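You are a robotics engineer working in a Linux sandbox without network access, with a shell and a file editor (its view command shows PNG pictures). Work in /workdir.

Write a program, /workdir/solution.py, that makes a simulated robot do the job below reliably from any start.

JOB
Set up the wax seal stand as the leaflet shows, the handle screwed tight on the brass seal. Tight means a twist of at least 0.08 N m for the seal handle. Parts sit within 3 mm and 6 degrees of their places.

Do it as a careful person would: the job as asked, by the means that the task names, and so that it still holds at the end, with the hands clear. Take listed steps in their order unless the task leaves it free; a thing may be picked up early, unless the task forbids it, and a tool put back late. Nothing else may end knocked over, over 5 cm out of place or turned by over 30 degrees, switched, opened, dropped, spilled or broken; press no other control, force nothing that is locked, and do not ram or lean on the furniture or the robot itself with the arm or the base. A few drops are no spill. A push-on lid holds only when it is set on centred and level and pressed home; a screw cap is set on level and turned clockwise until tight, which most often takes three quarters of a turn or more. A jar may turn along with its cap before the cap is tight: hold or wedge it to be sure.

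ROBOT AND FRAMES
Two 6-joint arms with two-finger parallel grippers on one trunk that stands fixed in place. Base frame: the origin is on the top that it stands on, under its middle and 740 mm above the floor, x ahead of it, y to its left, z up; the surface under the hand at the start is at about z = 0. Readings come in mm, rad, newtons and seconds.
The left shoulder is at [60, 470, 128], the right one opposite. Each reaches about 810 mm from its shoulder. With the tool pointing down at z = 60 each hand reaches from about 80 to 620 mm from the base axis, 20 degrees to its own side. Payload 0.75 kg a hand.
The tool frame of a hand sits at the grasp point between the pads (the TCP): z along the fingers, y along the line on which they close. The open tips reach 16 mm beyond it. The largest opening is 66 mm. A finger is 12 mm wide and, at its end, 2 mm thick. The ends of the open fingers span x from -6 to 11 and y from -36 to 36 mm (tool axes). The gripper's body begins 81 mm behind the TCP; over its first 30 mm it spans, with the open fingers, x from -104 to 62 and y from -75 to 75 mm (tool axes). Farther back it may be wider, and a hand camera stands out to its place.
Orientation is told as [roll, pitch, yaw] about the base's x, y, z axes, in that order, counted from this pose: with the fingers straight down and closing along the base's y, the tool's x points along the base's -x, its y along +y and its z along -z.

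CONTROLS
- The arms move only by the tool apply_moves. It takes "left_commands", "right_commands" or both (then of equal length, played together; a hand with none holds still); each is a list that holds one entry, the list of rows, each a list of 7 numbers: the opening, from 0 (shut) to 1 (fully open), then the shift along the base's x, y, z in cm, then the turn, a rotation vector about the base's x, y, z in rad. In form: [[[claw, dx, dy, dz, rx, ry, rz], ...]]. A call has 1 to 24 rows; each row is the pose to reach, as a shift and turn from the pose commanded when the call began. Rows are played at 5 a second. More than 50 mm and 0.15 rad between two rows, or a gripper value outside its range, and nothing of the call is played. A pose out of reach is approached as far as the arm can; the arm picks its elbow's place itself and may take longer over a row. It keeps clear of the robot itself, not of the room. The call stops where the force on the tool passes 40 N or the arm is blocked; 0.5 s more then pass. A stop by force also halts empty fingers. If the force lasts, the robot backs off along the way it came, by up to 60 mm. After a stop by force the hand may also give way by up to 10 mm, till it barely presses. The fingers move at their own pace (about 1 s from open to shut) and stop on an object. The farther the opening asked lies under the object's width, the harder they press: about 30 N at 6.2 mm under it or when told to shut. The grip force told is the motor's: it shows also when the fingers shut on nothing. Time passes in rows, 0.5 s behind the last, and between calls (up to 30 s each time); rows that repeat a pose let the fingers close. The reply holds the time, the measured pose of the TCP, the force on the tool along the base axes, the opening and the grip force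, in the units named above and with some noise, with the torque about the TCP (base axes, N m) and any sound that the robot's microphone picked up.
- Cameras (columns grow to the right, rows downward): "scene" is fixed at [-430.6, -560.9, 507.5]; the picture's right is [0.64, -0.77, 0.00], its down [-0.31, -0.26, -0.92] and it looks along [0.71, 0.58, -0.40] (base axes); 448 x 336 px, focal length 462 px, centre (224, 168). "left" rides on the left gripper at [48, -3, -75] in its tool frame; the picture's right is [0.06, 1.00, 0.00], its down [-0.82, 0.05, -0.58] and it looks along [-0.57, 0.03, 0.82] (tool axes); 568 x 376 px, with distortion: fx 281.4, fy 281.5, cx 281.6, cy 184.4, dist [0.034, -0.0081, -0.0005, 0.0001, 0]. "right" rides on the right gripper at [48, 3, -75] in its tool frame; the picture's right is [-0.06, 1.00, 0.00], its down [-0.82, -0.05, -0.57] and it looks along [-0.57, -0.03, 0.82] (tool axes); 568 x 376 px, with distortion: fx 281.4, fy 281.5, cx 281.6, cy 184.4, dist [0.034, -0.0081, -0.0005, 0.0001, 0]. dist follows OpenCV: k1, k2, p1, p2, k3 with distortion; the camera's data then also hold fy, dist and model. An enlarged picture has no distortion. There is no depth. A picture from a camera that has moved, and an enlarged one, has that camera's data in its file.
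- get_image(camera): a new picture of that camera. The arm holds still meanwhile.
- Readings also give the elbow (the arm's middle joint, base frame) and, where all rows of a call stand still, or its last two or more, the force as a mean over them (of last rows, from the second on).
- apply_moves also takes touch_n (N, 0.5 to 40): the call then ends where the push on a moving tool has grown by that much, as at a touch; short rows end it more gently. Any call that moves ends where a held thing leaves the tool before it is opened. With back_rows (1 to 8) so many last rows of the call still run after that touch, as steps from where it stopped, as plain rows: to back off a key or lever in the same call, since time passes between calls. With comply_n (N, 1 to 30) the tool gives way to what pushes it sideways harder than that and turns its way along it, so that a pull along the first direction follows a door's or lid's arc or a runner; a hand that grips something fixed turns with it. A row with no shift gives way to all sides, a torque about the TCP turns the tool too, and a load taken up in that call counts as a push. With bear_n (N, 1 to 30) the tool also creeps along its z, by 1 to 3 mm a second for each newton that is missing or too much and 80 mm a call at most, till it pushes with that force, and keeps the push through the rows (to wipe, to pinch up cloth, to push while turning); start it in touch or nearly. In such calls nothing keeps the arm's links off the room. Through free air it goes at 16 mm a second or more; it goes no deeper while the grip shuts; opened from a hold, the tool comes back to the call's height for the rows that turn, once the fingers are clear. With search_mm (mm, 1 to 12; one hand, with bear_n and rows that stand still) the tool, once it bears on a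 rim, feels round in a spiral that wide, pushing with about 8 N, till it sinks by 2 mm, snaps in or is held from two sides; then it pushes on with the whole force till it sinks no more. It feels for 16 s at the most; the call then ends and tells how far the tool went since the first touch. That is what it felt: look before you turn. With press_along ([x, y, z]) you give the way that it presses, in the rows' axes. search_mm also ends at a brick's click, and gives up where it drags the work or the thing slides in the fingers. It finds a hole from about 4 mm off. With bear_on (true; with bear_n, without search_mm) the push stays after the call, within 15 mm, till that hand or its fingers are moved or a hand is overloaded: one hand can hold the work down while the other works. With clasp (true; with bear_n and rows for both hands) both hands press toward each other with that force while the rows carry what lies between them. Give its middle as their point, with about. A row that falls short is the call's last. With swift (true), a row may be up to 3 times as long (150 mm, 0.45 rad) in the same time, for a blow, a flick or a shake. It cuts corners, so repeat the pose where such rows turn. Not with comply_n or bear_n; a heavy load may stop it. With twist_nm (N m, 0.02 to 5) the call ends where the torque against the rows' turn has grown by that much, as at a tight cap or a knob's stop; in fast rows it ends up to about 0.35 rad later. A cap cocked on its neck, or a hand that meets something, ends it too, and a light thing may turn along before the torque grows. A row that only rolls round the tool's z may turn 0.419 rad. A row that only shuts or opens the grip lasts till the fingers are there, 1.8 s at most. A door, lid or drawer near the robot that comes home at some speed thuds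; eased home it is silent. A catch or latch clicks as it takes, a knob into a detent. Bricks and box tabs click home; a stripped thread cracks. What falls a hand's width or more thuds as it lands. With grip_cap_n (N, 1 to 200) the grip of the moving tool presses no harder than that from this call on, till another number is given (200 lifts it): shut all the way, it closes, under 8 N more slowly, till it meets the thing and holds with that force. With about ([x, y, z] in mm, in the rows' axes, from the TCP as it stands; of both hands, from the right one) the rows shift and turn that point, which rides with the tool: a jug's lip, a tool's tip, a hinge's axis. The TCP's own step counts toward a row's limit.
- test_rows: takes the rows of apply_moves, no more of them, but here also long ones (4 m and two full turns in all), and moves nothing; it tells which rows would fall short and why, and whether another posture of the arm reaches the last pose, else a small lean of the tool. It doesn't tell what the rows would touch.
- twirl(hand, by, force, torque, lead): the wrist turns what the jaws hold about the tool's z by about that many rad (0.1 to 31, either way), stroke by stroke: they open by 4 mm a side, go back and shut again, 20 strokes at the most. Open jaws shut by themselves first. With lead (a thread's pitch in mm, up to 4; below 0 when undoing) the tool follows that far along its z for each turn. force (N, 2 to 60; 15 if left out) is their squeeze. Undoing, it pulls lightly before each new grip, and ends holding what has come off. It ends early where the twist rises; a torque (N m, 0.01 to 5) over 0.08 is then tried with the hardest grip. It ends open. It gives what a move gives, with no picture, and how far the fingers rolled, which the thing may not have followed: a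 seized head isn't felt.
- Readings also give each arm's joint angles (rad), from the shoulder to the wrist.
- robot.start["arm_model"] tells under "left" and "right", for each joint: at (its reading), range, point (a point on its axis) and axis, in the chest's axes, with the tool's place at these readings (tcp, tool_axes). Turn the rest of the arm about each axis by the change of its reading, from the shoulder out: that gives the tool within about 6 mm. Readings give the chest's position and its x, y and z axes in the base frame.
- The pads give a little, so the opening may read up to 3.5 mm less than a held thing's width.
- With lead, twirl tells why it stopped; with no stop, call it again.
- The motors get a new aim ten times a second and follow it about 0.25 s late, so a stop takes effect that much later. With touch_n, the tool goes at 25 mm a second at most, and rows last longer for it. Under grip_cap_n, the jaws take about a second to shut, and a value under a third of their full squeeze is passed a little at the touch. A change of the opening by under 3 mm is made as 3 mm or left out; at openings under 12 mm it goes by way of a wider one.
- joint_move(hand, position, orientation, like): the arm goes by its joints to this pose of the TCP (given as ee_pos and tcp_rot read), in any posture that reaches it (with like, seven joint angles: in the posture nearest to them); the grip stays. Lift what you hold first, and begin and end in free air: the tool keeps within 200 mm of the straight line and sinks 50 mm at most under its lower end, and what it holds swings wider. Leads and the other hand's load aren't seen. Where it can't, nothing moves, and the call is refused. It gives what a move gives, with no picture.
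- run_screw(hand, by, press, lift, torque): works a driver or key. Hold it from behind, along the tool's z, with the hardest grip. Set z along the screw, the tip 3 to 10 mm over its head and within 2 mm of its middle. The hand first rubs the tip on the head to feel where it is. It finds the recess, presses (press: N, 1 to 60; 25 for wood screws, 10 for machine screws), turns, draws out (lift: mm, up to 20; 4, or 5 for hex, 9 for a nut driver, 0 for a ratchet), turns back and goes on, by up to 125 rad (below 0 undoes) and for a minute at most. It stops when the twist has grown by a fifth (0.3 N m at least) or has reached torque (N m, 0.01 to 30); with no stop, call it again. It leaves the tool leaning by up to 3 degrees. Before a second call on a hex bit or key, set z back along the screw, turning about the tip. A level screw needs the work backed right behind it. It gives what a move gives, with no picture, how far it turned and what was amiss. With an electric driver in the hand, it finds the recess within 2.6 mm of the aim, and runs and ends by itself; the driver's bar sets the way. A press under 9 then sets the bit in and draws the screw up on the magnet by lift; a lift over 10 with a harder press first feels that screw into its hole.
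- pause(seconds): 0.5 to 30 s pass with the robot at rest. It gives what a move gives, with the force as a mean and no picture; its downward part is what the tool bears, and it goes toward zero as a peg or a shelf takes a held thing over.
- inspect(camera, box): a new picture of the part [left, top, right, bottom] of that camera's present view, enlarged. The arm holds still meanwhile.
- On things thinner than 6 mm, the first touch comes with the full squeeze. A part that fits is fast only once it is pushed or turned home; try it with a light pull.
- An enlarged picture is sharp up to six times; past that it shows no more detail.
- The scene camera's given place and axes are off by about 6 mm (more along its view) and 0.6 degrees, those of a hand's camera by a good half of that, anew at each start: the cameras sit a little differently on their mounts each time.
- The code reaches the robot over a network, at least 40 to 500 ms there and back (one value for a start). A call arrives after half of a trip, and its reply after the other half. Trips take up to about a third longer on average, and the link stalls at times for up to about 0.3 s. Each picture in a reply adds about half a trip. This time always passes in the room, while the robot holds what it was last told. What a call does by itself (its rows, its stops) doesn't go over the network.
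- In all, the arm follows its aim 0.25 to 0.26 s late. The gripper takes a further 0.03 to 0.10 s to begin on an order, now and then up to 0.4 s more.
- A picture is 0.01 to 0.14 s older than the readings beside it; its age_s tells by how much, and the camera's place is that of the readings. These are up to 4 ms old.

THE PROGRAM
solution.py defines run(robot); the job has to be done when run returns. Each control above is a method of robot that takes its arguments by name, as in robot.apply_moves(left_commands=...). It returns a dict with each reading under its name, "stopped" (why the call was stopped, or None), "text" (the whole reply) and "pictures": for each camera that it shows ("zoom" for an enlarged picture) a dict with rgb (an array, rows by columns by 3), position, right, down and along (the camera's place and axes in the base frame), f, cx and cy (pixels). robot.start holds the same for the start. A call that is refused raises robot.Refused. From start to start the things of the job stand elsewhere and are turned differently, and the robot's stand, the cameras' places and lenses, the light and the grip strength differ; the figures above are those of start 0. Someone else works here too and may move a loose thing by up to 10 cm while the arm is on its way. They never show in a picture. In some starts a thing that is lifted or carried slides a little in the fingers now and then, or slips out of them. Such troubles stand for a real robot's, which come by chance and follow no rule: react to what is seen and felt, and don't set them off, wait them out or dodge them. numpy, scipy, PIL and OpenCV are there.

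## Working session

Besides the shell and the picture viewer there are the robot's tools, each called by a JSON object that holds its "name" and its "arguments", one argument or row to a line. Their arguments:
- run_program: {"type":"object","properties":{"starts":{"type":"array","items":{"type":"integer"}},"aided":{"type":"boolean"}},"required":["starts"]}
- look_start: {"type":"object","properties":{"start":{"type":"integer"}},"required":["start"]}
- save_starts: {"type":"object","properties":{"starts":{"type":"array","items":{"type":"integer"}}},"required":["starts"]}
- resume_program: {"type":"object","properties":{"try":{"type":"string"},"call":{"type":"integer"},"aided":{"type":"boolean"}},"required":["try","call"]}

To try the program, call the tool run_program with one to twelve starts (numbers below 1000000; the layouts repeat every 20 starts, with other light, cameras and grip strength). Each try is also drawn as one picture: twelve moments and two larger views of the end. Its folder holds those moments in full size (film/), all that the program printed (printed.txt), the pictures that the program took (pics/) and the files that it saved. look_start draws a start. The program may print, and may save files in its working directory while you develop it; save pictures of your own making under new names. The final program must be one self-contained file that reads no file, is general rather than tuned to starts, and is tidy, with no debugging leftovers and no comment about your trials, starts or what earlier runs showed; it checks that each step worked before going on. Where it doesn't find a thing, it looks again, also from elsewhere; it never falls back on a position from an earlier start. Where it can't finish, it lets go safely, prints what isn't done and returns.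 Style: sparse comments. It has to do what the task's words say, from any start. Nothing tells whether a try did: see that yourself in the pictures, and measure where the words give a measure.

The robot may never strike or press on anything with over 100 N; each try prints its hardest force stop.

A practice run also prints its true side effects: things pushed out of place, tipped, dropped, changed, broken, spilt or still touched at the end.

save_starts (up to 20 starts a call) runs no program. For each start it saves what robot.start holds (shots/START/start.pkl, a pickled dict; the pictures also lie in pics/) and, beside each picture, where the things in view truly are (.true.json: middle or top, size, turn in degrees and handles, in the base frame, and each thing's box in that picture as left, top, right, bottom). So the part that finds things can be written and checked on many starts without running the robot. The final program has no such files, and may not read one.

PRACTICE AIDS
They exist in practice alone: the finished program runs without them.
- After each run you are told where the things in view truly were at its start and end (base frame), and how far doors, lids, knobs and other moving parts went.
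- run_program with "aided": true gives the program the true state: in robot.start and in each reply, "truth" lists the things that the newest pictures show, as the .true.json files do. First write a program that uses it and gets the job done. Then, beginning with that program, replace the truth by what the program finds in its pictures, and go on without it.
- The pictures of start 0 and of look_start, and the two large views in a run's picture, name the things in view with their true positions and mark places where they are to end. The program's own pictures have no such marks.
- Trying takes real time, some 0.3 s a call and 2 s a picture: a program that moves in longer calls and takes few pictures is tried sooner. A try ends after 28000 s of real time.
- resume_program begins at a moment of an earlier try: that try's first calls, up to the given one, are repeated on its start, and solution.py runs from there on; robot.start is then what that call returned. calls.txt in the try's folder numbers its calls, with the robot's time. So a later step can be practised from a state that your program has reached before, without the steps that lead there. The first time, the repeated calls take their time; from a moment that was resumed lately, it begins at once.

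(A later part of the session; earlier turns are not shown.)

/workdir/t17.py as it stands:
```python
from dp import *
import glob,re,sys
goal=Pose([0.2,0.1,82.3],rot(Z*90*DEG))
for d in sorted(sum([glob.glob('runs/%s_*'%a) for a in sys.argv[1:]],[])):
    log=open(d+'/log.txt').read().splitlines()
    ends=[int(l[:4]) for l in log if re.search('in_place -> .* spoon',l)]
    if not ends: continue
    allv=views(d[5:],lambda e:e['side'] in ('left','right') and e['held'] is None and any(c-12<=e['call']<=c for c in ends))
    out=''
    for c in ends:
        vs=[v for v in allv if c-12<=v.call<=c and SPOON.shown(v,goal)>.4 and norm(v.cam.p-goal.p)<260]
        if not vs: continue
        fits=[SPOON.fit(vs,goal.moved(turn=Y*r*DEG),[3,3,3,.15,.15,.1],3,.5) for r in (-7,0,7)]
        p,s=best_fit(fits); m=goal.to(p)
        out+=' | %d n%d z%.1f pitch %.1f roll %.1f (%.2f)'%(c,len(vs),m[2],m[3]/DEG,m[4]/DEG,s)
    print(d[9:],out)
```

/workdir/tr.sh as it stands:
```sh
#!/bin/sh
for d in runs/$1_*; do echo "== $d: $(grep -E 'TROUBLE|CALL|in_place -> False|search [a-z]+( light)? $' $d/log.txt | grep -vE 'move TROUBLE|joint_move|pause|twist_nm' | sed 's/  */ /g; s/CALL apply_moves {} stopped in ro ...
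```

{"name": "run_program", "arguments": {
  "starts": [153,154,155,156,157,158,159,160,161,162,163,164]
}}

```text
start 153: the program ran to its end; ended at 678 s after 428 calls; force stops 0; side effects: none; picture: runs/038_start153/film.png
truly, at the start (base frame, mm): tea light middle [402.0, 180.0, 15.0], turned -71.0 degrees; wax stove middle [304.0, -147.0, 35.0], turned 41.0 degrees; melting spoon middle [241.0, 246.0, 15.0], turned 87.0 degrees; brass seal middle [254.0, -250.0, 16.0], turned 74.0 degrees; seal handle middle [193.0, -151.0, 16.0], turned -126.0 degrees; marble stand middle [295.0, 25.0, 47.0], turned -90.0 degrees; wax seal board middle [315.0, 25.0, 10.0], turned -90.0 degrees; wax seal stand leaflet middle [604.0, -33.0, 133.0], turned -90.0 degrees; jute twine middle [630.0, -405.0, 37.0], turned 90.0 degrees
truly, at the end (base frame, mm): tea light middle [294.0, 25.0, 30.0], turned -111.0 degrees; wax stove middle [294.0, 25.0, 50.0], turned 90.0 degrees; melting spoon middle [295.0, 69.0, 80.0], turned -90.0 degrees; brass seal middle [295.0, -43.0, 36.0], turned 88.0 degrees; seal handle middle [295.0, -43.0, 75.0], turned 141.0 degrees; jute twine middle [630.0, -405.0, 37.0], turned 90.0 degrees; marble stand middle [295.0, 25.0, 47.0], turned -90.0 degrees; wax seal board middle [315.0, 25.0, 10.0], turned -90.0 degrees

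start 154: the program ran to its end; ended at 655 s after 442 calls; force stops 0; side effects: none; picture: runs/038_start154/film.png
truly, at the start (base frame, mm): tea light middle [298.0, 97.0, 15.0], turned 177.0 degrees; wax stove middle [298.0, -86.0, 35.0], turned -18.0 degrees; melting spoon middle [91.0, 231.0, 11.0], turned -125.0 degrees; seal handle middle [28.0, -265.0, 12.0], turned -123.0 degrees; wax seal stand leaflet middle [479.0, 112.0, 133.0], turned -90.0 degrees; marble stand middle [195.0, 25.0, 47.0], turned -90.0 degrees; wax seal board middle [215.0, 25.0, 10.0], turned -90.0 degrees; jute twine middle [530.0, -405.0, 37.0], turned 90.0 degrees
truly, at the end (base frame, mm): tea light middle [195.0, 24.0, 30.0], turned 179.0 degrees; wax stove middle [195.0, 25.0, 50.0], turned 0.0 degrees; melting spoon middle [196.0, 68.0, 80.0], turned -90.0 degrees; brass seal middle [195.0, -43.0, 36.0], turned 88.0 degrees; seal handle middle [195.0, -43.0, 75.0], turned 62.0 degrees; jute twine middle [530.0, -405.0, 37.0], turned 90.0 degrees; envelope pack middle [520.0, 515.0, 10.0], turned -83.0 degrees; wax seal stand leaflet middle [479.0, 112.0, 133.0], turned -90.0 degrees; marble stand middle [195.0, 25.0, 47.0], turned -90.0 degrees

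start 155: the program ran to its end; ended at 756 s after 521 calls; force stops 0; side effects: none; picture: runs/038_start155/film.png
truly, at the start (base frame, mm): tea light middle [297.0, -58.0, 15.0], turned -164.0 degrees; wax stove middle [314.0, 100.0, 35.0], turned 67.0 degrees; melting spoon middle [159.0, 222.0, 15.0], turned -18.0 degrees; brass seal middle [214.0, -249.0, 16.0], turned -68.0 degrees; seal handle middle [131.0, -179.0, 20.0], turned 111.0 degrees; wax seal stand leaflet middle [514.0, 16.0, 133.0], turned -90.0 degrees; marble stand middle [195.0, 25.0, 47.0], turned -90.0 degrees; wax seal board middle [215.0, 25.0, 10.0], turned -90.0 degrees; jute twine middle [530.0, -405.0, 37.0], turned 90.0 degrees
truly, at the end (base frame, mm): tea light middle [194.0, 25.0, 30.0], turned -168.0 degrees; wax stove middle [195.0, 25.0, 50.0], turned 89.0 degrees; melting spoon middle [194.0, 69.0, 80.0], turned -90.0 degrees; brass seal middle [193.0, -43.0, 36.0], turned 87.0 degrees; seal handle middle [193.0, -43.0, 75.0], turned 129.0 degrees; jute twine middle [530.0, -405.0, 37.0], turned 90.0 degrees; marble stand middle [194.0, 25.0, 47.0], turned -91.0 degrees; wax seal board middle [215.0, 25.0, 10.0], turned -90.0 degrees; wax seal stand leaflet middle [514.0, 16.0, 133.0], turned -90.0 degrees

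start 156: the program ran to its end; ended at 634 s after 490 calls; force stops 0; side effects: none; picture: runs/038_start156/film.png
truly, at the start (base frame, mm): tea light middle [345.0, 88.0, 15.0], turned -19.0 degrees; wax stove middle [262.0, -151.0, 35.0], turned 156.0 degrees; melting spoon middle [246.0, 306.0, 12.0], turned -85.0 degrees; brass seal middle [147.0, -187.0, 21.0], turned -3.0 degrees; seal handle middle [342.0, -214.0, 19.0], turned -96.0 degrees; marble stand middle [245.0, 25.0, 47.0], turned -90.0 degrees; wax seal board middle [265.0, 25.0, 10.0], turned -90.0 degrees; wax seal stand leaflet middle [535.0, -5.0, 133.0], turned -94.0 degrees; jute twine middle [580.0, -405.0, 37.0], turned 90.0 degrees
truly, at the end (base frame, mm): tea light middle [245.0, 24.0, 30.0], turned -17.0 degrees; wax stove middle [245.0, 25.0, 50.0], turned 180.0 degrees; melting spoon middle [245.0, 69.0, 80.0], turned -90.0 degrees; brass seal middle [245.0, -43.0, 36.0], turned -2.0 degrees; seal handle middle [245.0, -43.0, 75.0], turned -40.0 degrees; jute twine middle [580.0, -405.0, 37.0], turned 90.0 degrees; envelope pack middle [570.0, 515.0, 10.0], turned -83.0 degrees; marble stand middle [245.0, 25.0, 47.0], turned -90.0 degrees; wax seal board middle [265.0, 25.0, 10.0], turned -90.0 degrees

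start 157: the program ran to its end; ended at 777 s after 506 calls; force stops 0; side effects: none; picture: runs/038_start157/film.png
truly, at the start (base frame, mm): tea light middle [338.0, 5.0, 14.0], turned 94.0 degrees; wax stove middle [294.0, -75.0, 35.0], turned -167.0 degrees; melting spoon middle [86.0, 197.0, 12.0], turned -17.0 degrees; brass seal middle [175.0, -152.0, 21.0], turned -17.0 degrees; seal handle middle [124.0, -187.0, 20.0], turned -61.0 degrees; wax seal stand leaflet middle [492.0, -61.0, 133.0], turned -89.0 degrees; marble stand middle [195.0, -25.0, 47.0], turned -90.0 degrees; wax seal board middle [215.0, -25.0, 10.0], turned -90.0 degrees; jute twine middle [530.0, -455.0, 37.0], turned 90.0 degrees
truly, at the end (base frame, mm): tea light middle [195.0, -24.0, 30.0], turned 94.0 degrees; wax stove middle [196.0, -25.0, 50.0], turned 180.0 degrees; melting spoon middle [196.0, 19.0, 80.0], turned -90.0 degrees; brass seal middle [195.0, -93.0, 36.0], turned -2.0 degrees; seal handle middle [195.0, -93.0, 75.0], turned 159.0 degrees; jute twine middle [530.0, -455.0, 37.0], turned 90.0 degrees; envelope pack middle [520.0, 465.0, 10.0], turned -83.0 degrees; wax seal stand leaflet middle [492.0, -61.0, 133.0], turned -89.0 degrees; marble stand middle [195.0, -25.0, 47.0], turned -90.0 degrees; wax seal board middle [215.0, -25.0, 10.0], turned -90.0 degrees

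start 158: the program ran to its end; ended at 674 s after 491 calls; force stops 0; side effects: none; picture: runs/038_start158/film.png
truly, at the start (base frame, mm): tea light middle [422.0, 127.0, 15.0], turned -105.0 degrees; wax stove middle [417.0, -291.0, 35.0], turned -27.0 degrees; melting spoon middle [256.0, 82.0, 15.0], turned -179.0 degrees; brass seal middle [291.0, -245.0, 21.0], turned 4.0 degrees; seal handle middle [287.0, -413.0, 12.0], turned -138.0 degrees; marble stand middle [295.0, -75.0, 47.0], turned -90.0 degrees; wax seal board middle [315.0, -75.0, 10.0], turned -90.0 degrees; wax seal stand leaflet middle [575.0, -127.0, 133.0], turned -91.0 degrees; jute twine middle [630.0, -505.0, 37.0], turned 90.0 degrees
truly, at the end (base frame, mm): tea light middle [295.0, -75.0, 30.0], turned -140.0 degrees; wax stove middle [296.0, -75.0, 50.0], turned 0.0 degrees; melting spoon middle [295.0, -31.0, 80.0], turned -90.0 degrees; brass seal middle [295.0, -143.0, 36.0], turned -2.0 degrees; seal handle middle [295.0, -143.0, 75.0], turned -131.0 degrees; envelope pack middle [620.0, 415.0, 10.0], turned -83.0 degrees; jute twine middle [630.0, -505.0, 37.0], turned 90.0 degrees; marble stand middle [295.0, -75.0, 47.0], turned -90.0 degrees; wax seal stand leaflet middle [575.0, -127.0, 133.0], turned -91.0 degrees; wax seal board middle [315.0, -75.0, 10.0], turned -90.0 degrees

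start 159: the program ran to its end; ended at 749 s after 574 calls; force stops 0; side effects: none; picture: runs/038_start159/film.png
truly, at the start (base frame, mm): tea light middle [374.0, 1.0, 15.0], turned 173.0 degrees; wax stove middle [272.0, -212.0, 35.0], turned -146.0 degrees; melting spoon middle [215.0, 223.0, 15.0], turned 165.0 degrees; brass seal middle [147.0, -163.0, 21.0], turned 147.0 degrees; seal handle middle [365.0, -271.0, 20.0], turned -166.0 degrees; marble stand middle [245.0, -25.0, 47.0], turned -90.0 degrees; wax seal board middle [265.0, -25.0, 10.0], turned -90.0 degrees; jute twine middle [580.0, -455.0, 37.0], turned 90.0 degrees; wax seal stand leaflet middle [553.0, -113.0, 133.0], turned -91.0 degrees
truly, at the end (base frame, mm): tea light middle [245.0, -25.0, 30.0], turned -179.0 degrees; wax stove middle [245.0, -25.0, 50.0], turned -90.0 degrees; melting spoon middle [245.0, 19.0, 80.0], turned -90.0 degrees; brass seal middle [245.0, -93.0, 36.0], turned 178.0 degrees; seal handle middle [245.0, -93.0, 75.0], turned 30.0 degrees; jute twine middle [580.0, -455.0, 37.0], turned 90.0 degrees; wax seal stand leaflet middle [553.0, -113.0, 133.0], turned -91.0 degrees; marble stand middle [245.0, -25.0, 47.0], turned -90.0 degrees; wax seal board middle [265.0, -25.0, 10.0], turned -90.0 degrees

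start 160: the program ran to its end; ended at 737 s after 468 calls; force stops 0; side effects: none; picture: runs/038_start160/film.png
truly, at the start (base frame, mm): tea light middle [281.0, -31.0, 15.0], turned 124.0 degrees; wax stove middle [317.0, -195.0, 35.0], turned -108.0 degrees; melting spoon middle [261.0, 190.0, 11.0], turned 158.0 degrees; brass seal middle [103.0, -192.0, 21.0], turned 160.0 degrees; seal handle middle [158.0, -219.0, 20.0], turned 135.0 degrees; marble stand middle [195.0, -75.0, 47.0], turned -90.0 degrees; wax seal board middle [215.0, -75.0, 10.0], turned -90.0 degrees; wax seal stand leaflet middle [481.0, -130.0, 133.0], turned -92.0 degrees; jute twine middle [530.0, -505.0, 37.0], turned 90.0 degrees
truly, at the end (base frame, mm): tea light middle [196.0, -75.0, 30.0], turned 120.0 degrees; wax stove middle [195.0, -75.0, 50.0], turned -90.0 degrees; melting spoon middle [196.0, -32.0, 80.0], turned -91.0 degrees; brass seal middle [195.0, -143.0, 36.0], turned 88.0 degrees; seal handle middle [195.0, -143.0, 75.0], turned -5.0 degrees; jute twine middle [530.0, -505.0, 37.0], turned 90.0 degrees; wax seal stand leaflet middle [481.0, -130.0, 133.0], turned -92.0 degrees; marble stand middle [195.0, -75.0, 47.0], turned -90.0 degrees; wax seal board middle [215.0, -75.0, 10.0], turned -90.0 degrees

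start 161: the program ran to its end; ended at 820 s after 444 calls; force stops 0; side effects: none; picture: runs/038_start161/film.png
truly, at the start (base frame, mm): tea light middle [334.0, 185.0, 15.0], turned -46.0 degrees; wax stove middle [357.0, 35.0, 35.0], turned -45.0 degrees; melting spoon middle [170.0, 222.0, 14.0], turned 7.0 degrees; brass seal middle [132.0, -231.0, 17.0], turned -123.0 degrees; seal handle middle [226.0, -133.0, 20.0], turned -179.0 degrees; marble stand middle [245.0, 25.0, 47.0], turned -90.0 degrees; wax seal stand leaflet middle [526.0, -28.0, 133.0], turned -89.0 degrees; wax seal board middle [265.0, 25.0, 10.0], turned -90.0 degrees; jute twine middle [580.0, -405.0, 37.0], turned 90.0 degrees
truly, at the end (base frame, mm): tea light middle [246.0, 24.0, 30.0], turned -50.0 degrees; wax stove middle [246.0, 25.0, 50.0], turned -90.0 degrees; melting spoon middle [246.0, 69.0, 80.0], turned -90.0 degrees; brass seal middle [245.0, -43.0, 36.0], turned 178.0 degrees; seal handle middle [245.0, -43.0, 75.0], turned 96.0 degrees; jute twine middle [580.0, -405.0, 37.0], turned 90.0 degrees; envelope pack middle [570.0, 515.0, 10.0], turned -83.0 degrees; marble stand middle [245.0, 25.0, 47.0], turned -90.0 degrees; wax seal board middle [265.0, 25.0, 10.0], turned -90.0 degrees; wax seal stand leaflet middle [526.0, -28.0, 133.0], turned -89.0 degrees

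start 162: the program ran to its end; ended at 916 s after 503 calls; force stops 0; side effects: none; picture: runs/038_start162/film.png
truly, at the start (base frame, mm): tea light middle [306.0, 90.0, 15.0], turned 148.0 degrees; wax stove middle [301.0, -110.0, 35.0], turned 121.0 degrees; melting spoon middle [155.0, 246.0, 15.0], turned 25.0 degrees; brass seal middle [107.0, -220.0, 21.0], turned 28.0 degrees; seal handle middle [276.0, -205.0, 20.0], turned 94.0 degrees; wax seal stand leaflet middle [484.0, 8.0, 133.0], turned -94.0 degrees; marble stand middle [195.0, 25.0, 47.0], turned -90.0 degrees; wax seal board middle [215.0, 25.0, 10.0], turned -90.0 degrees; jute twine middle [530.0, -405.0, 37.0], turned 90.0 degrees
truly, at the end (base frame, mm): tea light middle [195.0, 24.0, 30.0], turned 142.0 degrees; wax stove middle [195.0, 24.0, 50.0], turned 179.0 degrees; melting spoon middle [195.0, 68.0, 80.0], turned -90.0 degrees; brass seal middle [195.0, -44.0, 36.0], turned -1.0 degrees; seal handle middle [195.0, -44.0, 75.0], turned 105.0 degrees; jute twine middle [530.0, -405.0, 37.0], turned 90.0 degrees; marble stand middle [195.0, 24.0, 47.0], turned -90.0 degrees; wax seal stand leaflet middle [484.0, 8.0, 133.0], turned -94.0 degrees; wax seal board middle [215.0, 25.0, 10.0], turned -90.0 degrees

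start 163: the program ran to its end; ended at 814 s after 567 calls; force stops 0; side effects: none; picture: runs/038_start163/film.png
truly, at the start (base frame, mm): tea light middle [290.0, 8.0, 15.0], turned -75.0 degrees; wax stove middle [281.0, -138.0, 35.0], turned 162.0 degrees; melting spoon middle [241.0, 254.0, 15.0], turned 14.0 degrees; brass seal middle [125.0, -185.0, 21.0], turned -173.0 degrees; seal handle middle [300.0, -233.0, 17.0], turned -90.0 degrees; wax seal stand leaflet middle [480.0, 91.0, 133.0], turned -86.0 degrees; marble stand middle [195.0, 25.0, 47.0], turned -90.0 degrees; wax seal board middle [215.0, 25.0, 10.0], turned -90.0 degrees; jute twine middle [530.0, -405.0, 37.0], turned 90.0 degrees
truly, at the end (base frame, mm): tea light middle [195.0, 26.0, 30.0], turned -68.0 degrees; wax stove middle [196.0, 25.0, 50.0], turned 180.0 degrees; melting spoon middle [196.0, 69.0, 80.0], turned -90.0 degrees; brass seal middle [195.0, -42.0, 36.0], turned 88.0 degrees; seal handle middle [195.0, -42.0, 75.0], turned -150.0 degrees; jute twine middle [530.0, -405.0, 37.0], turned 90.0 degrees; envelope pack middle [520.0, 515.0, 10.0], turned -83.0 degrees; wax seal stand leaflet middle [480.0, 91.0, 133.0], turned -86.0 degrees; marble stand middle [195.0, 26.0, 47.0], turned -90.0 degrees

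start 164: the program ran to its end; ended at 636 s after 453 calls; force stops 0; side effects: none; picture: runs/038_start164/film.png
truly, at the start (base frame, mm): tea light middle [256.0, 159.0, 15.0], turned -71.0 degrees; wax stove middle [357.0, -197.0, 35.0], turned 124.0 degrees; melting spoon middle [140.0, 169.0, 12.0], turned -74.0 degrees; brass seal middle [151.0, -242.0, 21.0], turned 65.0 degrees; seal handle middle [161.0, -193.0, 19.0], turned -178.0 degrees; wax seal stand leaflet middle [524.0, 43.0, 133.0], turned -87.0 degrees; marble stand middle [245.0, -25.0, 47.0], turned -90.0 degrees; wax seal board middle [265.0, -25.0, 10.0], turned -90.0 degrees
truly, at the end (base frame, mm): tea light middle [245.0, -25.0, 30.0], turned -69.0 degrees; wax stove middle [245.0, -25.0, 50.0], turned 179.0 degrees; melting spoon middle [245.0, 19.0, 80.0], turned -90.0 degrees; brass seal middle [245.0, -93.0, 36.0], turned 88.0 degrees; seal handle middle [245.0, -93.0, 75.0], turned 131.0 degrees; jute twine middle [580.0, -455.0, 37.0], turned 90.0 degrees; envelope pack middle [570.0, 465.0, 10.0], turned -83.0 degrees; wax seal stand leaflet middle [524.0, 43.0, 133.0], turned -87.0 degrees; marble stand middle [245.0, -25.0, 47.0], turned -90.0 degrees; wax seal board middle [265.0, -25.0, 10.0], turned -90.0 degrees
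```

```bash
cd /workdir; ./tr.sh 038; python3 t17.py 038 | sed 's/.*|\(.*\)$/\1/; s/.*roll//' | tr '\n' ' '
```

```text
== runs/038_start153: 
== runs/038_start154: 
== runs/038_start155: 
== runs/038_start156: 
== runs/038_start157:  157 (left hand): the held thing left the tool; the commanded pose is now t| 157 seat TROUBLE a move was stopped: stopped in row 4 (left hand): the hel| 163 search spoon | 213 search seal | 232 (right hand): the held thing left the tool; the commanded pose is now | 232 seat TROUBLE a move was stopped: stopped in row 5 (right hand): the he| 240 search seal |
== runs/038_start158: 
== runs/038_start159:  187 in_place -> False spoon miss [-0.13 0.26 0.71 -0.14 6.04 -0.28]|
== runs/038_start160:  228 (right hand): the held thing left the tool; the commanded pose is now | 228 set_down TROUBLE a move was stopped: stopped in row 5 (right hand): th| 242 search handle |
== runs/038_start161: 
== runs/038_start162: 
== runs/038_start163:  238 (right hand): the held thing left the tool; the commanded pose is now | 238 seat TROUBLE a move was stopped: stopped in row 5 (right hand): the he| 246 search seal |
== runs/038_start164: 
 -3.1 (0.80)  -0.3 (0.76)  0.6 (0.77)  -1.4 (0.77)  -1.1 (0.72)  0.5 (0.80)  0.1 (0.79)  -1.4 (0.82)  -1.3 (0.79)  0.9 (0.75)  -0.1 (0.79)  0.3 (0.80) 
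```

{"name": "run_program", "arguments": {
  "starts": [165,166,167,168,169,170,171,172,173,174,175,176]
}}

```text
start 165: the program ran to its end; ended at 877 s after 555 calls; force stops 0; side effects: none; picture: runs/039_start165/film.png
truly, at the start (base frame, mm): tea light middle [327.0, 71.0, 15.0], turned 165.0 degrees; wax stove middle [359.0, -58.0, 35.0], turned 161.0 degrees; melting spoon middle [198.0, 142.0, 15.0], turned 180.0 degrees; brass seal middle [232.0, -211.0, 21.0], turned -25.0 degrees; seal handle middle [285.0, -343.0, 17.0], turned -84.0 degrees; marble stand middle [245.0, -75.0, 47.0], turned -90.0 degrees; wax seal board middle [265.0, -75.0, 10.0], turned -90.0 degrees; wax seal stand leaflet middle [541.0, -165.0, 133.0], turned -97.0 degrees
truly, at the end (base frame, mm): tea light middle [244.0, -75.0, 30.0], turned 162.0 degrees; wax stove middle [244.0, -75.0, 50.0], turned 180.0 degrees; melting spoon middle [244.0, -31.0, 80.0], turned -90.0 degrees; brass seal middle [245.0, -143.0, 36.0], turned -2.0 degrees; seal handle middle [245.0, -143.0, 75.0], turned 10.0 degrees; jute twine middle [580.0, -505.0, 37.0], turned 90.0 degrees; wax seal stand leaflet middle [541.0, -165.0, 133.0], turned -97.0 degrees; marble stand middle [245.0, -75.0, 47.0], turned -90.0 degrees; wax seal board middle [265.0, -75.0, 10.0], turned -90.0 degrees

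start 166: the program ran to its end; ended at 1038 s after 625 calls; force stops 0; side effects: none; picture: runs/039_start166/film.png
truly, at the start (base frame, mm): tea light middle [344.0, 138.0, 15.0], turned 166.0 degrees; wax stove middle [367.0, 25.0, 35.0], turned -9.0 degrees; melting spoon middle [265.0, 290.0, 11.0], turned 161.0 degrees; brass seal middle [152.0, 124.0, 21.0], turned 175.0 degrees; seal handle middle [176.0, -10.0, 20.0], turned 67.0 degrees; jute twine middle [580.0, -405.0, 37.0], turned 90.0 degrees; marble stand middle [245.0, 25.0, 47.0], turned -90.0 degrees; envelope pack middle [570.0, 515.0, 10.0], turned -83.0 degrees; wax seal board middle [265.0, 25.0, 10.0], turned -90.0 degrees; wax seal stand leaflet middle [521.0, -5.0, 133.0], turned -92.0 degrees
truly, at the end (base frame, mm): tea light middle [245.0, 25.0, 30.0], turned 163.0 degrees; wax stove middle [245.0, 26.0, 50.0], turned 0.0 degrees; melting spoon middle [245.0, 69.0, 80.0], turned -90.0 degrees; brass seal middle [245.0, -43.0, 36.0], turned -92.0 degrees; seal handle middle [245.0, -43.0, 75.0], turned -30.0 degrees; jute twine middle [580.0, -405.0, 37.0], turned 90.0 degrees; envelope pack middle [570.0, 515.0, 10.0], turned -83.0 degrees; marble stand middle [245.0, 25.0, 47.0], turned -90.0 degrees; wax seal board middle [265.0, 25.0, 10.0], turned -90.0 degrees

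start 167: the program ran to its end; ended at 726 s after 516 calls; force stops 0; side effects: none; picture: runs/039_start167/film.png
truly, at the start (base frame, mm): tea light middle [265.0, 135.0, 15.0], turned 14.0 degrees; wax stove middle [310.0, 57.0, 35.0], turned 27.0 degrees; melting spoon middle [106.0, 125.0, 15.0], turned -86.0 degrees; brass seal middle [124.0, -55.0, 21.0], turned 166.0 degrees; seal handle middle [105.0, -250.0, 19.0], turned 7.0 degrees; wax seal stand leaflet middle [505.0, 73.0, 133.0], turned -91.0 degrees; marble stand middle [195.0, -25.0, 47.0], turned -90.0 degrees; wax seal board middle [215.0, -25.0, 10.0], turned -90.0 degrees; jute twine middle [530.0, -455.0, 37.0], turned 90.0 degrees
truly, at the end (base frame, mm): tea light middle [195.0, -25.0, 30.0], turned 15.0 degrees; wax stove middle [195.0, -24.0, 50.0], turned 0.0 degrees; melting spoon middle [195.0, 19.0, 80.0], turned -90.0 degrees; brass seal middle [195.0, -93.0, 36.0], turned 178.0 degrees; seal handle middle [195.0, -93.0, 75.0], turned -42.0 degrees; jute twine middle [530.0, -455.0, 37.0], turned 90.0 degrees; wax seal stand leaflet middle [505.0, 73.0, 133.0], turned -91.0 degrees

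start 168: the program ran to its end; ended at 811 s after 495 calls; force stops 0; side effects: none; picture: runs/039_start168/film.png
truly, at the start (base frame, mm): tea light middle [211.0, 230.0, 15.0], turned -34.0 degrees; wax stove middle [295.0, 29.0, 35.0], turned -71.0 degrees; melting spoon middle [121.0, 265.0, 14.0], turned -84.0 degrees; brass seal middle [124.0, -45.0, 21.0], turned 139.0 degrees; seal handle middle [130.0, -195.0, 20.0], turned -64.0 degrees; wax seal stand leaflet middle [481.0, 107.0, 133.0], turned -82.0 degrees; marble stand middle [195.0, 25.0, 47.0], turned -90.0 degrees; wax seal board middle [215.0, 25.0, 10.0], turned -90.0 degrees; jute twine middle [530.0, -405.0, 37.0], turned 90.0 degrees; envelope pack middle [520.0, 515.0, 10.0], turned -83.0 degrees
truly, at the end (base frame, mm): tea light middle [195.0, 24.0, 30.0], turned -33.0 degrees; wax stove middle [195.0, 25.0, 50.0], turned -90.0 degrees; melting spoon middle [195.0, 69.0, 80.0], turned -90.0 degrees; brass seal middle [195.0, -43.0, 36.0], turned 178.0 degrees; seal handle middle [195.0, -43.0, 75.0], turned 107.0 degrees; jute twine middle [530.0, -405.0, 37.0], turned 90.0 degrees; wax seal stand leaflet middle [481.0, 107.0, 133.0], turned -82.0 degrees; marble stand middle [195.0, 25.0, 47.0], turned -90.0 degrees; wax seal board middle [215.0, 25.0, 10.0], turned -90.0 degrees

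start 169: the program ran to its end; ended at 669 s after 426 calls; force stops 0; side effects: none; picture: runs/039_start169/film.png
truly, at the start (base frame, mm): tea light middle [290.0, 191.0, 15.0], turned 78.0 degrees; wax stove middle [331.0, -54.0, 35.0], turned -1.0 degrees; melting spoon middle [170.0, 168.0, 15.0], turned -77.0 degrees; brass seal middle [192.0, -243.0, 21.0], turned 115.0 degrees; seal handle middle [263.0, -268.0, 20.0], turned 0.0 degrees; wax seal stand leaflet middle [499.0, 13.0, 133.0], turned -85.0 degrees; marble stand middle [195.0, -25.0, 47.0], turned -90.0 degrees; wax seal board middle [215.0, -25.0, 10.0], turned -90.0 degrees; jute twine middle [530.0, -455.0, 37.0], turned 90.0 degrees
truly, at the end (base frame, mm): tea light middle [195.0, -25.0, 30.0], turned 40.0 degrees; wax stove middle [195.0, -25.0, 50.0], turned -1.0 degrees; melting spoon middle [195.0, 19.0, 80.0], turned -90.0 degrees; brass seal middle [195.0, -93.0, 36.0], turned 178.0 degrees; seal handle middle [195.0, -93.0, 75.0], turned 24.0 degrees; jute twine middle [530.0, -455.0, 37.0], turned 90.0 degrees

start 170: the program ran to its end; ended at 935 s after 587 calls; force stops 0; side effects: none; picture: runs/039_start170/film.png
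truly, at the start (base frame, mm): tea light middle [233.0, 233.0, 15.0], turned -117.0 degrees; wax stove middle [299.0, -62.0, 35.0], turned 71.0 degrees; melting spoon middle [77.0, 245.0, 12.0], turned 38.0 degrees; brass seal middle [271.0, -232.0, 21.0], turned -155.0 degrees; seal handle middle [96.0, -65.0, 18.0], turned 66.0 degrees; wax seal stand leaflet middle [469.0, 151.0, 133.0], turned -93.0 degrees; marble stand middle [195.0, 25.0, 47.0], turned -90.0 degrees; wax seal board middle [215.0, 25.0, 10.0], turned -90.0 degrees; envelope pack middle [520.0, 515.0, 10.0], turned -83.0 degrees
truly, at the end (base frame, mm): tea light middle [194.0, 25.0, 30.0], turned -153.0 degrees; wax stove middle [195.0, 25.0, 50.0], turned 90.0 degrees; melting spoon middle [195.0, 69.0, 80.0], turned -90.0 degrees; brass seal middle [195.0, -43.0, 36.0], turned 179.0 degrees; seal handle middle [195.0, -43.0, 75.0], turned -167.0 degrees; jute twine middle [530.0, -405.0, 37.0], turned 90.0 degrees; wax seal stand leaflet middle [469.0, 151.0, 133.0], turned -93.0 degrees; marble stand middle [195.0, 25.0, 47.0], turned -90.0 degrees; wax seal board middle [215.0, 25.0, 10.0], turned -90.0 degrees

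start 171: the program ran to its end; ended at 720 s after 527 calls; force stops 0; side effects: none; picture: runs/039_start171/film.png
truly, at the start (base frame, mm): tea light middle [369.0, -92.0, 15.0], turned -30.0 degrees; wax stove middle [341.0, -221.0, 35.0], turned -157.0 degrees; melting spoon middle [357.0, 219.0, 11.0], turned 5.0 degrees; brass seal middle [162.0, 113.0, 21.0], turned -104.0 degrees; seal handle middle [238.0, -200.0, 20.0], turned -27.0 degrees; marble stand middle [245.0, -25.0, 47.0], turned -90.0 degrees; wax seal board middle [265.0, -25.0, 10.0], turned -90.0 degrees; wax seal stand leaflet middle [545.0, -77.0, 133.0], turned -91.0 degrees
truly, at the end (base frame, mm): tea light middle [245.0, -24.0, 30.0], turned -23.0 degrees; wax stove middle [245.0, -25.0, 50.0], turned 179.0 degrees; melting spoon middle [245.0, 19.0, 80.0], turned -90.0 degrees; brass seal middle [245.0, -93.0, 36.0], turned -92.0 degrees; seal handle middle [245.0, -93.0, 75.0], turned 124.0 degrees; jute twine middle [580.0, -455.0, 37.0], turned 90.0 degrees; envelope pack middle [570.0, 465.0, 10.0], turned -83.0 degrees; wax seal stand leaflet middle [545.0, -77.0, 133.0], turned -91.0 degrees; marble stand middle [245.0, -25.0, 47.0], turned -90.0 degrees; wax seal board middle [265.0, -25.0, 10.0], turned -90.0 degrees

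start 172: the program ran to its end; ended at 728 s after 459 calls; force stops 0; side effects: none; picture: runs/039_start172/film.png
truly, at the start (base frame, mm): tea light middle [345.0, 136.0, 15.0], turned 127.0 degrees; wax stove middle [336.0, -160.0, 35.0], turned 177.0 degrees; melting spoon middle [194.0, 218.0, 13.0], turned -85.0 degrees; brass seal middle [170.0, -23.0, 21.0], turned 79.0 degrees; seal handle middle [161.0, -227.0, 20.0], turned -109.0 degrees; marble stand middle [245.0, -25.0, 47.0], turned -90.0 degrees; wax seal board middle [265.0, -25.0, 10.0], turned -90.0 degrees; wax seal stand leaflet middle [525.0, -35.0, 133.0], turned -85.0 degrees
truly, at the end (base frame, mm): tea light middle [246.0, -25.0, 30.0], turned 110.0 degrees; wax stove middle [245.0, -25.0, 50.0], turned 180.0 degrees; melting spoon middle [245.0, 19.0, 80.0], turned -90.0 degrees; brass seal middle [245.0, -93.0, 36.0], turned -2.0 degrees; seal handle middle [245.0, -93.0, 75.0], turned 112.0 degrees; envelope pack middle [570.0, 465.0, 10.0], turned -83.0 degrees; marble stand middle [245.0, -25.0, 47.0], turned -90.0 degrees; wax seal board middle [265.0, -25.0, 10.0], turned -90.0 degrees; wax seal stand leaflet middle [525.0, -35.0, 133.0], turned -85.0 degrees

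start 173: the program ran to its end; ended at 653 s after 479 calls; force stops 0; side effects: none; picture: runs/039_start173/film.png
truly, at the start (base frame, mm): tea light middle [402.0, 180.0, 15.0], turned -71.0 degrees; wax stove middle [304.0, -147.0, 35.0], turned 41.0 degrees; melting spoon middle [241.0, 246.0, 15.0], turned 87.0 degrees; brass seal middle [254.0, -250.0, 16.0], turned 74.0 degrees; seal handle middle [193.0, -151.0, 16.0], turned -126.0 degrees; marble stand middle [295.0, 25.0, 47.0], turned -90.0 degrees; wax seal board middle [315.0, 25.0, 10.0], turned -90.0 degrees; wax seal stand leaflet middle [604.0, -33.0, 133.0], turned -90.0 degrees; jute twine middle [630.0, -405.0, 37.0], turned 90.0 degrees
truly, at the end (base frame, mm): tea light middle [294.0, 24.0, 30.0], turned -114.0 degrees; wax stove middle [294.0, 25.0, 50.0], turned 90.0 degrees; melting spoon middle [295.0, 68.0, 80.0], turned -90.0 degrees; brass seal middle [294.0, -44.0, 36.0], turned 88.0 degrees; seal handle middle [294.0, -44.0, 75.0], turned 141.0 degrees; jute twine middle [630.0, -405.0, 37.0], turned 90.0 degrees; marble stand middle [294.0, 24.0, 47.0], turned -90.0 degrees; wax seal board middle [315.0, 25.0, 10.0], turned -90.0 degrees

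start 174: the program ran to its end; ended at 913 s after 517 calls; force stops 0; side effects: none; picture: runs/039_start174/film.png
truly, at the start (base frame, mm): tea light middle [298.0, 97.0, 15.0], turned 177.0 degrees; wax stove middle [298.0, -86.0, 35.0], turned -18.0 degrees; melting spoon middle [91.0, 231.0, 11.0], turned -125.0 degrees; brass seal middle [117.0, -133.0, 21.0], turned 107.0 degrees; seal handle middle [28.0, -265.0, 12.0], turned -123.0 degrees; wax seal stand leaflet middle [479.0, 112.0, 133.0], turned -90.0 degrees; marble stand middle [195.0, 25.0, 47.0], turned -90.0 degrees; wax seal board middle [215.0, 25.0, 10.0], turned -90.0 degrees; jute twine middle [530.0, -405.0, 37.0], turned 90.0 degrees
truly, at the end (base frame, mm): tea light middle [196.0, 25.0, 30.0], turned -176.0 degrees; wax stove middle [196.0, 25.0, 50.0], turned 0.0 degrees; melting spoon middle [196.0, 69.0, 80.0], turned -90.0 degrees; brass seal middle [196.0, -43.0, 36.0], turned 88.0 degrees; seal handle middle [196.0, -43.0, 75.0], turned 63.0 degrees; jute twine middle [530.0, -405.0, 37.0], turned 90.0 degrees; wax seal stand leaflet middle [479.0, 112.0, 133.0], turned -90.0 degrees; marble stand middle [196.0, 25.0, 47.0], turned -90.0 degrees

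start 175: the program ran to its end; ended at 695 s after 456 calls; force stops 0; side effects: none; picture: runs/039_start175/film.png
truly, at the start (base frame, mm): tea light middle [297.0, -58.0, 15.0], turned -164.0 degrees; wax stove middle [314.0, 100.0, 35.0], turned 67.0 degrees; melting spoon middle [159.0, 222.0, 15.0], turned -18.0 degrees; brass seal middle [214.0, -249.0, 16.0], turned -68.0 degrees; seal handle middle [131.0, -179.0, 20.0], turned 111.0 degrees; wax seal stand leaflet middle [514.0, 16.0, 133.0], turned -90.0 degrees; marble stand middle [195.0, 25.0, 47.0], turned -90.0 degrees; wax seal board middle [215.0, 25.0, 10.0], turned -90.0 degrees; jute twine middle [530.0, -405.0, 37.0], turned 90.0 degrees
truly, at the end (base frame, mm): tea light middle [195.0, 24.0, 30.0], turned -166.0 degrees; wax stove middle [195.0, 25.0, 50.0], turned 90.0 degrees; melting spoon middle [195.0, 69.0, 80.0], turned -90.0 degrees; brass seal middle [195.0, -43.0, 36.0], turned -92.0 degrees; seal handle middle [195.0, -43.0, 75.0], turned 148.0 degrees; jute twine middle [530.0, -405.0, 37.0], turned 90.0 degrees; marble stand middle [195.0, 25.0, 47.0], turned -90.0 degrees; wax seal stand leaflet middle [514.0, 16.0, 133.0], turned -90.0 degrees; wax seal board middle [215.0, 25.0, 10.0], turned -90.0 degrees

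start 176: the program ran to its end; ended at 599 s after 432 calls; force stops 0; side effects: none; picture: runs/039_start176/film.png
truly, at the start (base frame, mm): tea light middle [345.0, 88.0, 15.0], turned -19.0 degrees; wax stove middle [262.0, -151.0, 35.0], turned 156.0 degrees; melting spoon middle [246.0, 305.0, 12.0], turned -85.0 degrees; brass seal middle [147.0, -187.0, 21.0], turned -3.0 degrees; seal handle middle [342.0, -214.0, 19.0], turned -96.0 degrees; marble stand middle [245.0, 25.0, 47.0], turned -90.0 degrees; wax seal board middle [265.0, 25.0, 10.0], turned -90.0 degrees; wax seal stand leaflet middle [535.0, -5.0, 133.0], turned -94.0 degrees; jute twine middle [580.0, -405.0, 37.0], turned 90.0 degrees
truly, at the end (base frame, mm): tea light middle [245.0, 25.0, 30.0], turned -17.0 degrees; wax stove middle [245.0, 24.0, 50.0], turned 180.0 degrees; melting spoon middle [245.0, 68.0, 80.0], turned -90.0 degrees; brass seal middle [245.0, -43.0, 36.0], turned -2.0 degrees; seal handle middle [245.0, -43.0, 75.0], turned -24.0 degrees; jute twine middle [580.0, -405.0, 37.0], turned 90.0 degrees; envelope pack middle [570.0, 515.0, 10.0], turned -83.0 degrees; marble stand middle [245.0, 25.0, 47.0], turned -90.0 degrees; wax seal board middle [265.0, 25.0, 10.0], turned -90.0 degrees
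```

```bash
cd /workdir; ./tr.sh 039 | grep -v ': $'; python3 t17.py 039 | sed 's/.*|\(.*\)$/\1/; s/.*roll//' | tr '\n' ' '
```

```text
== runs/039_start166:  201 (left hand): the held thing left the tool; the commanded pose is now t| 201 seat TROUBLE a move was stopped: stopped in row 19 (left hand): the he| 208 search spoon | 230 (left hand): the held thing left the tool; the commanded pose is now t| 230 seat TROUBLE a move was stopped: stopped in row 5 (left hand): the hel| 237 search spoon | 290 (left hand): the held thing left the tool; the commanded pose is now t| 290 seat TROUBLE a move was stopped: stopped in row 5 (left hand): the hel|
== runs/039_start167:  179 (right hand): the held thing left the tool; the commanded pose is now | 179 seat TROUBLE a move was stopped: stopped in row 5 (right hand): the he| 188 search seal |
== runs/039_start170:  206 in_place -> False spoon miss [ 0.12 0.56 0.85 -0.1 -6.29 -0.2 ]| 307 (right hand): the held thing left the tool; the commanded pose is now | 307 set_down TROUBLE a move was stopped: stopped in row 5 (right hand): th| 320 search handle |
== runs/039_start172:  168 (right hand): the held thing left the tool; the commanded pose is now | 168 seat TROUBLE a move was stopped: stopped in row 6 (right hand): the he| 176 search seal |
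 0.7 (0.80)  -0.8 (0.80)  1.2 (0.77)  -1.0 (0.76)  -1.8 (0.77)  -0.1 (0.79)  0.1 (0.78)  2.2 (0.80)  0.3 (0.77)  0.0 (0.76)  -1.0 (0.78)  -0.5 (0.80) 
```

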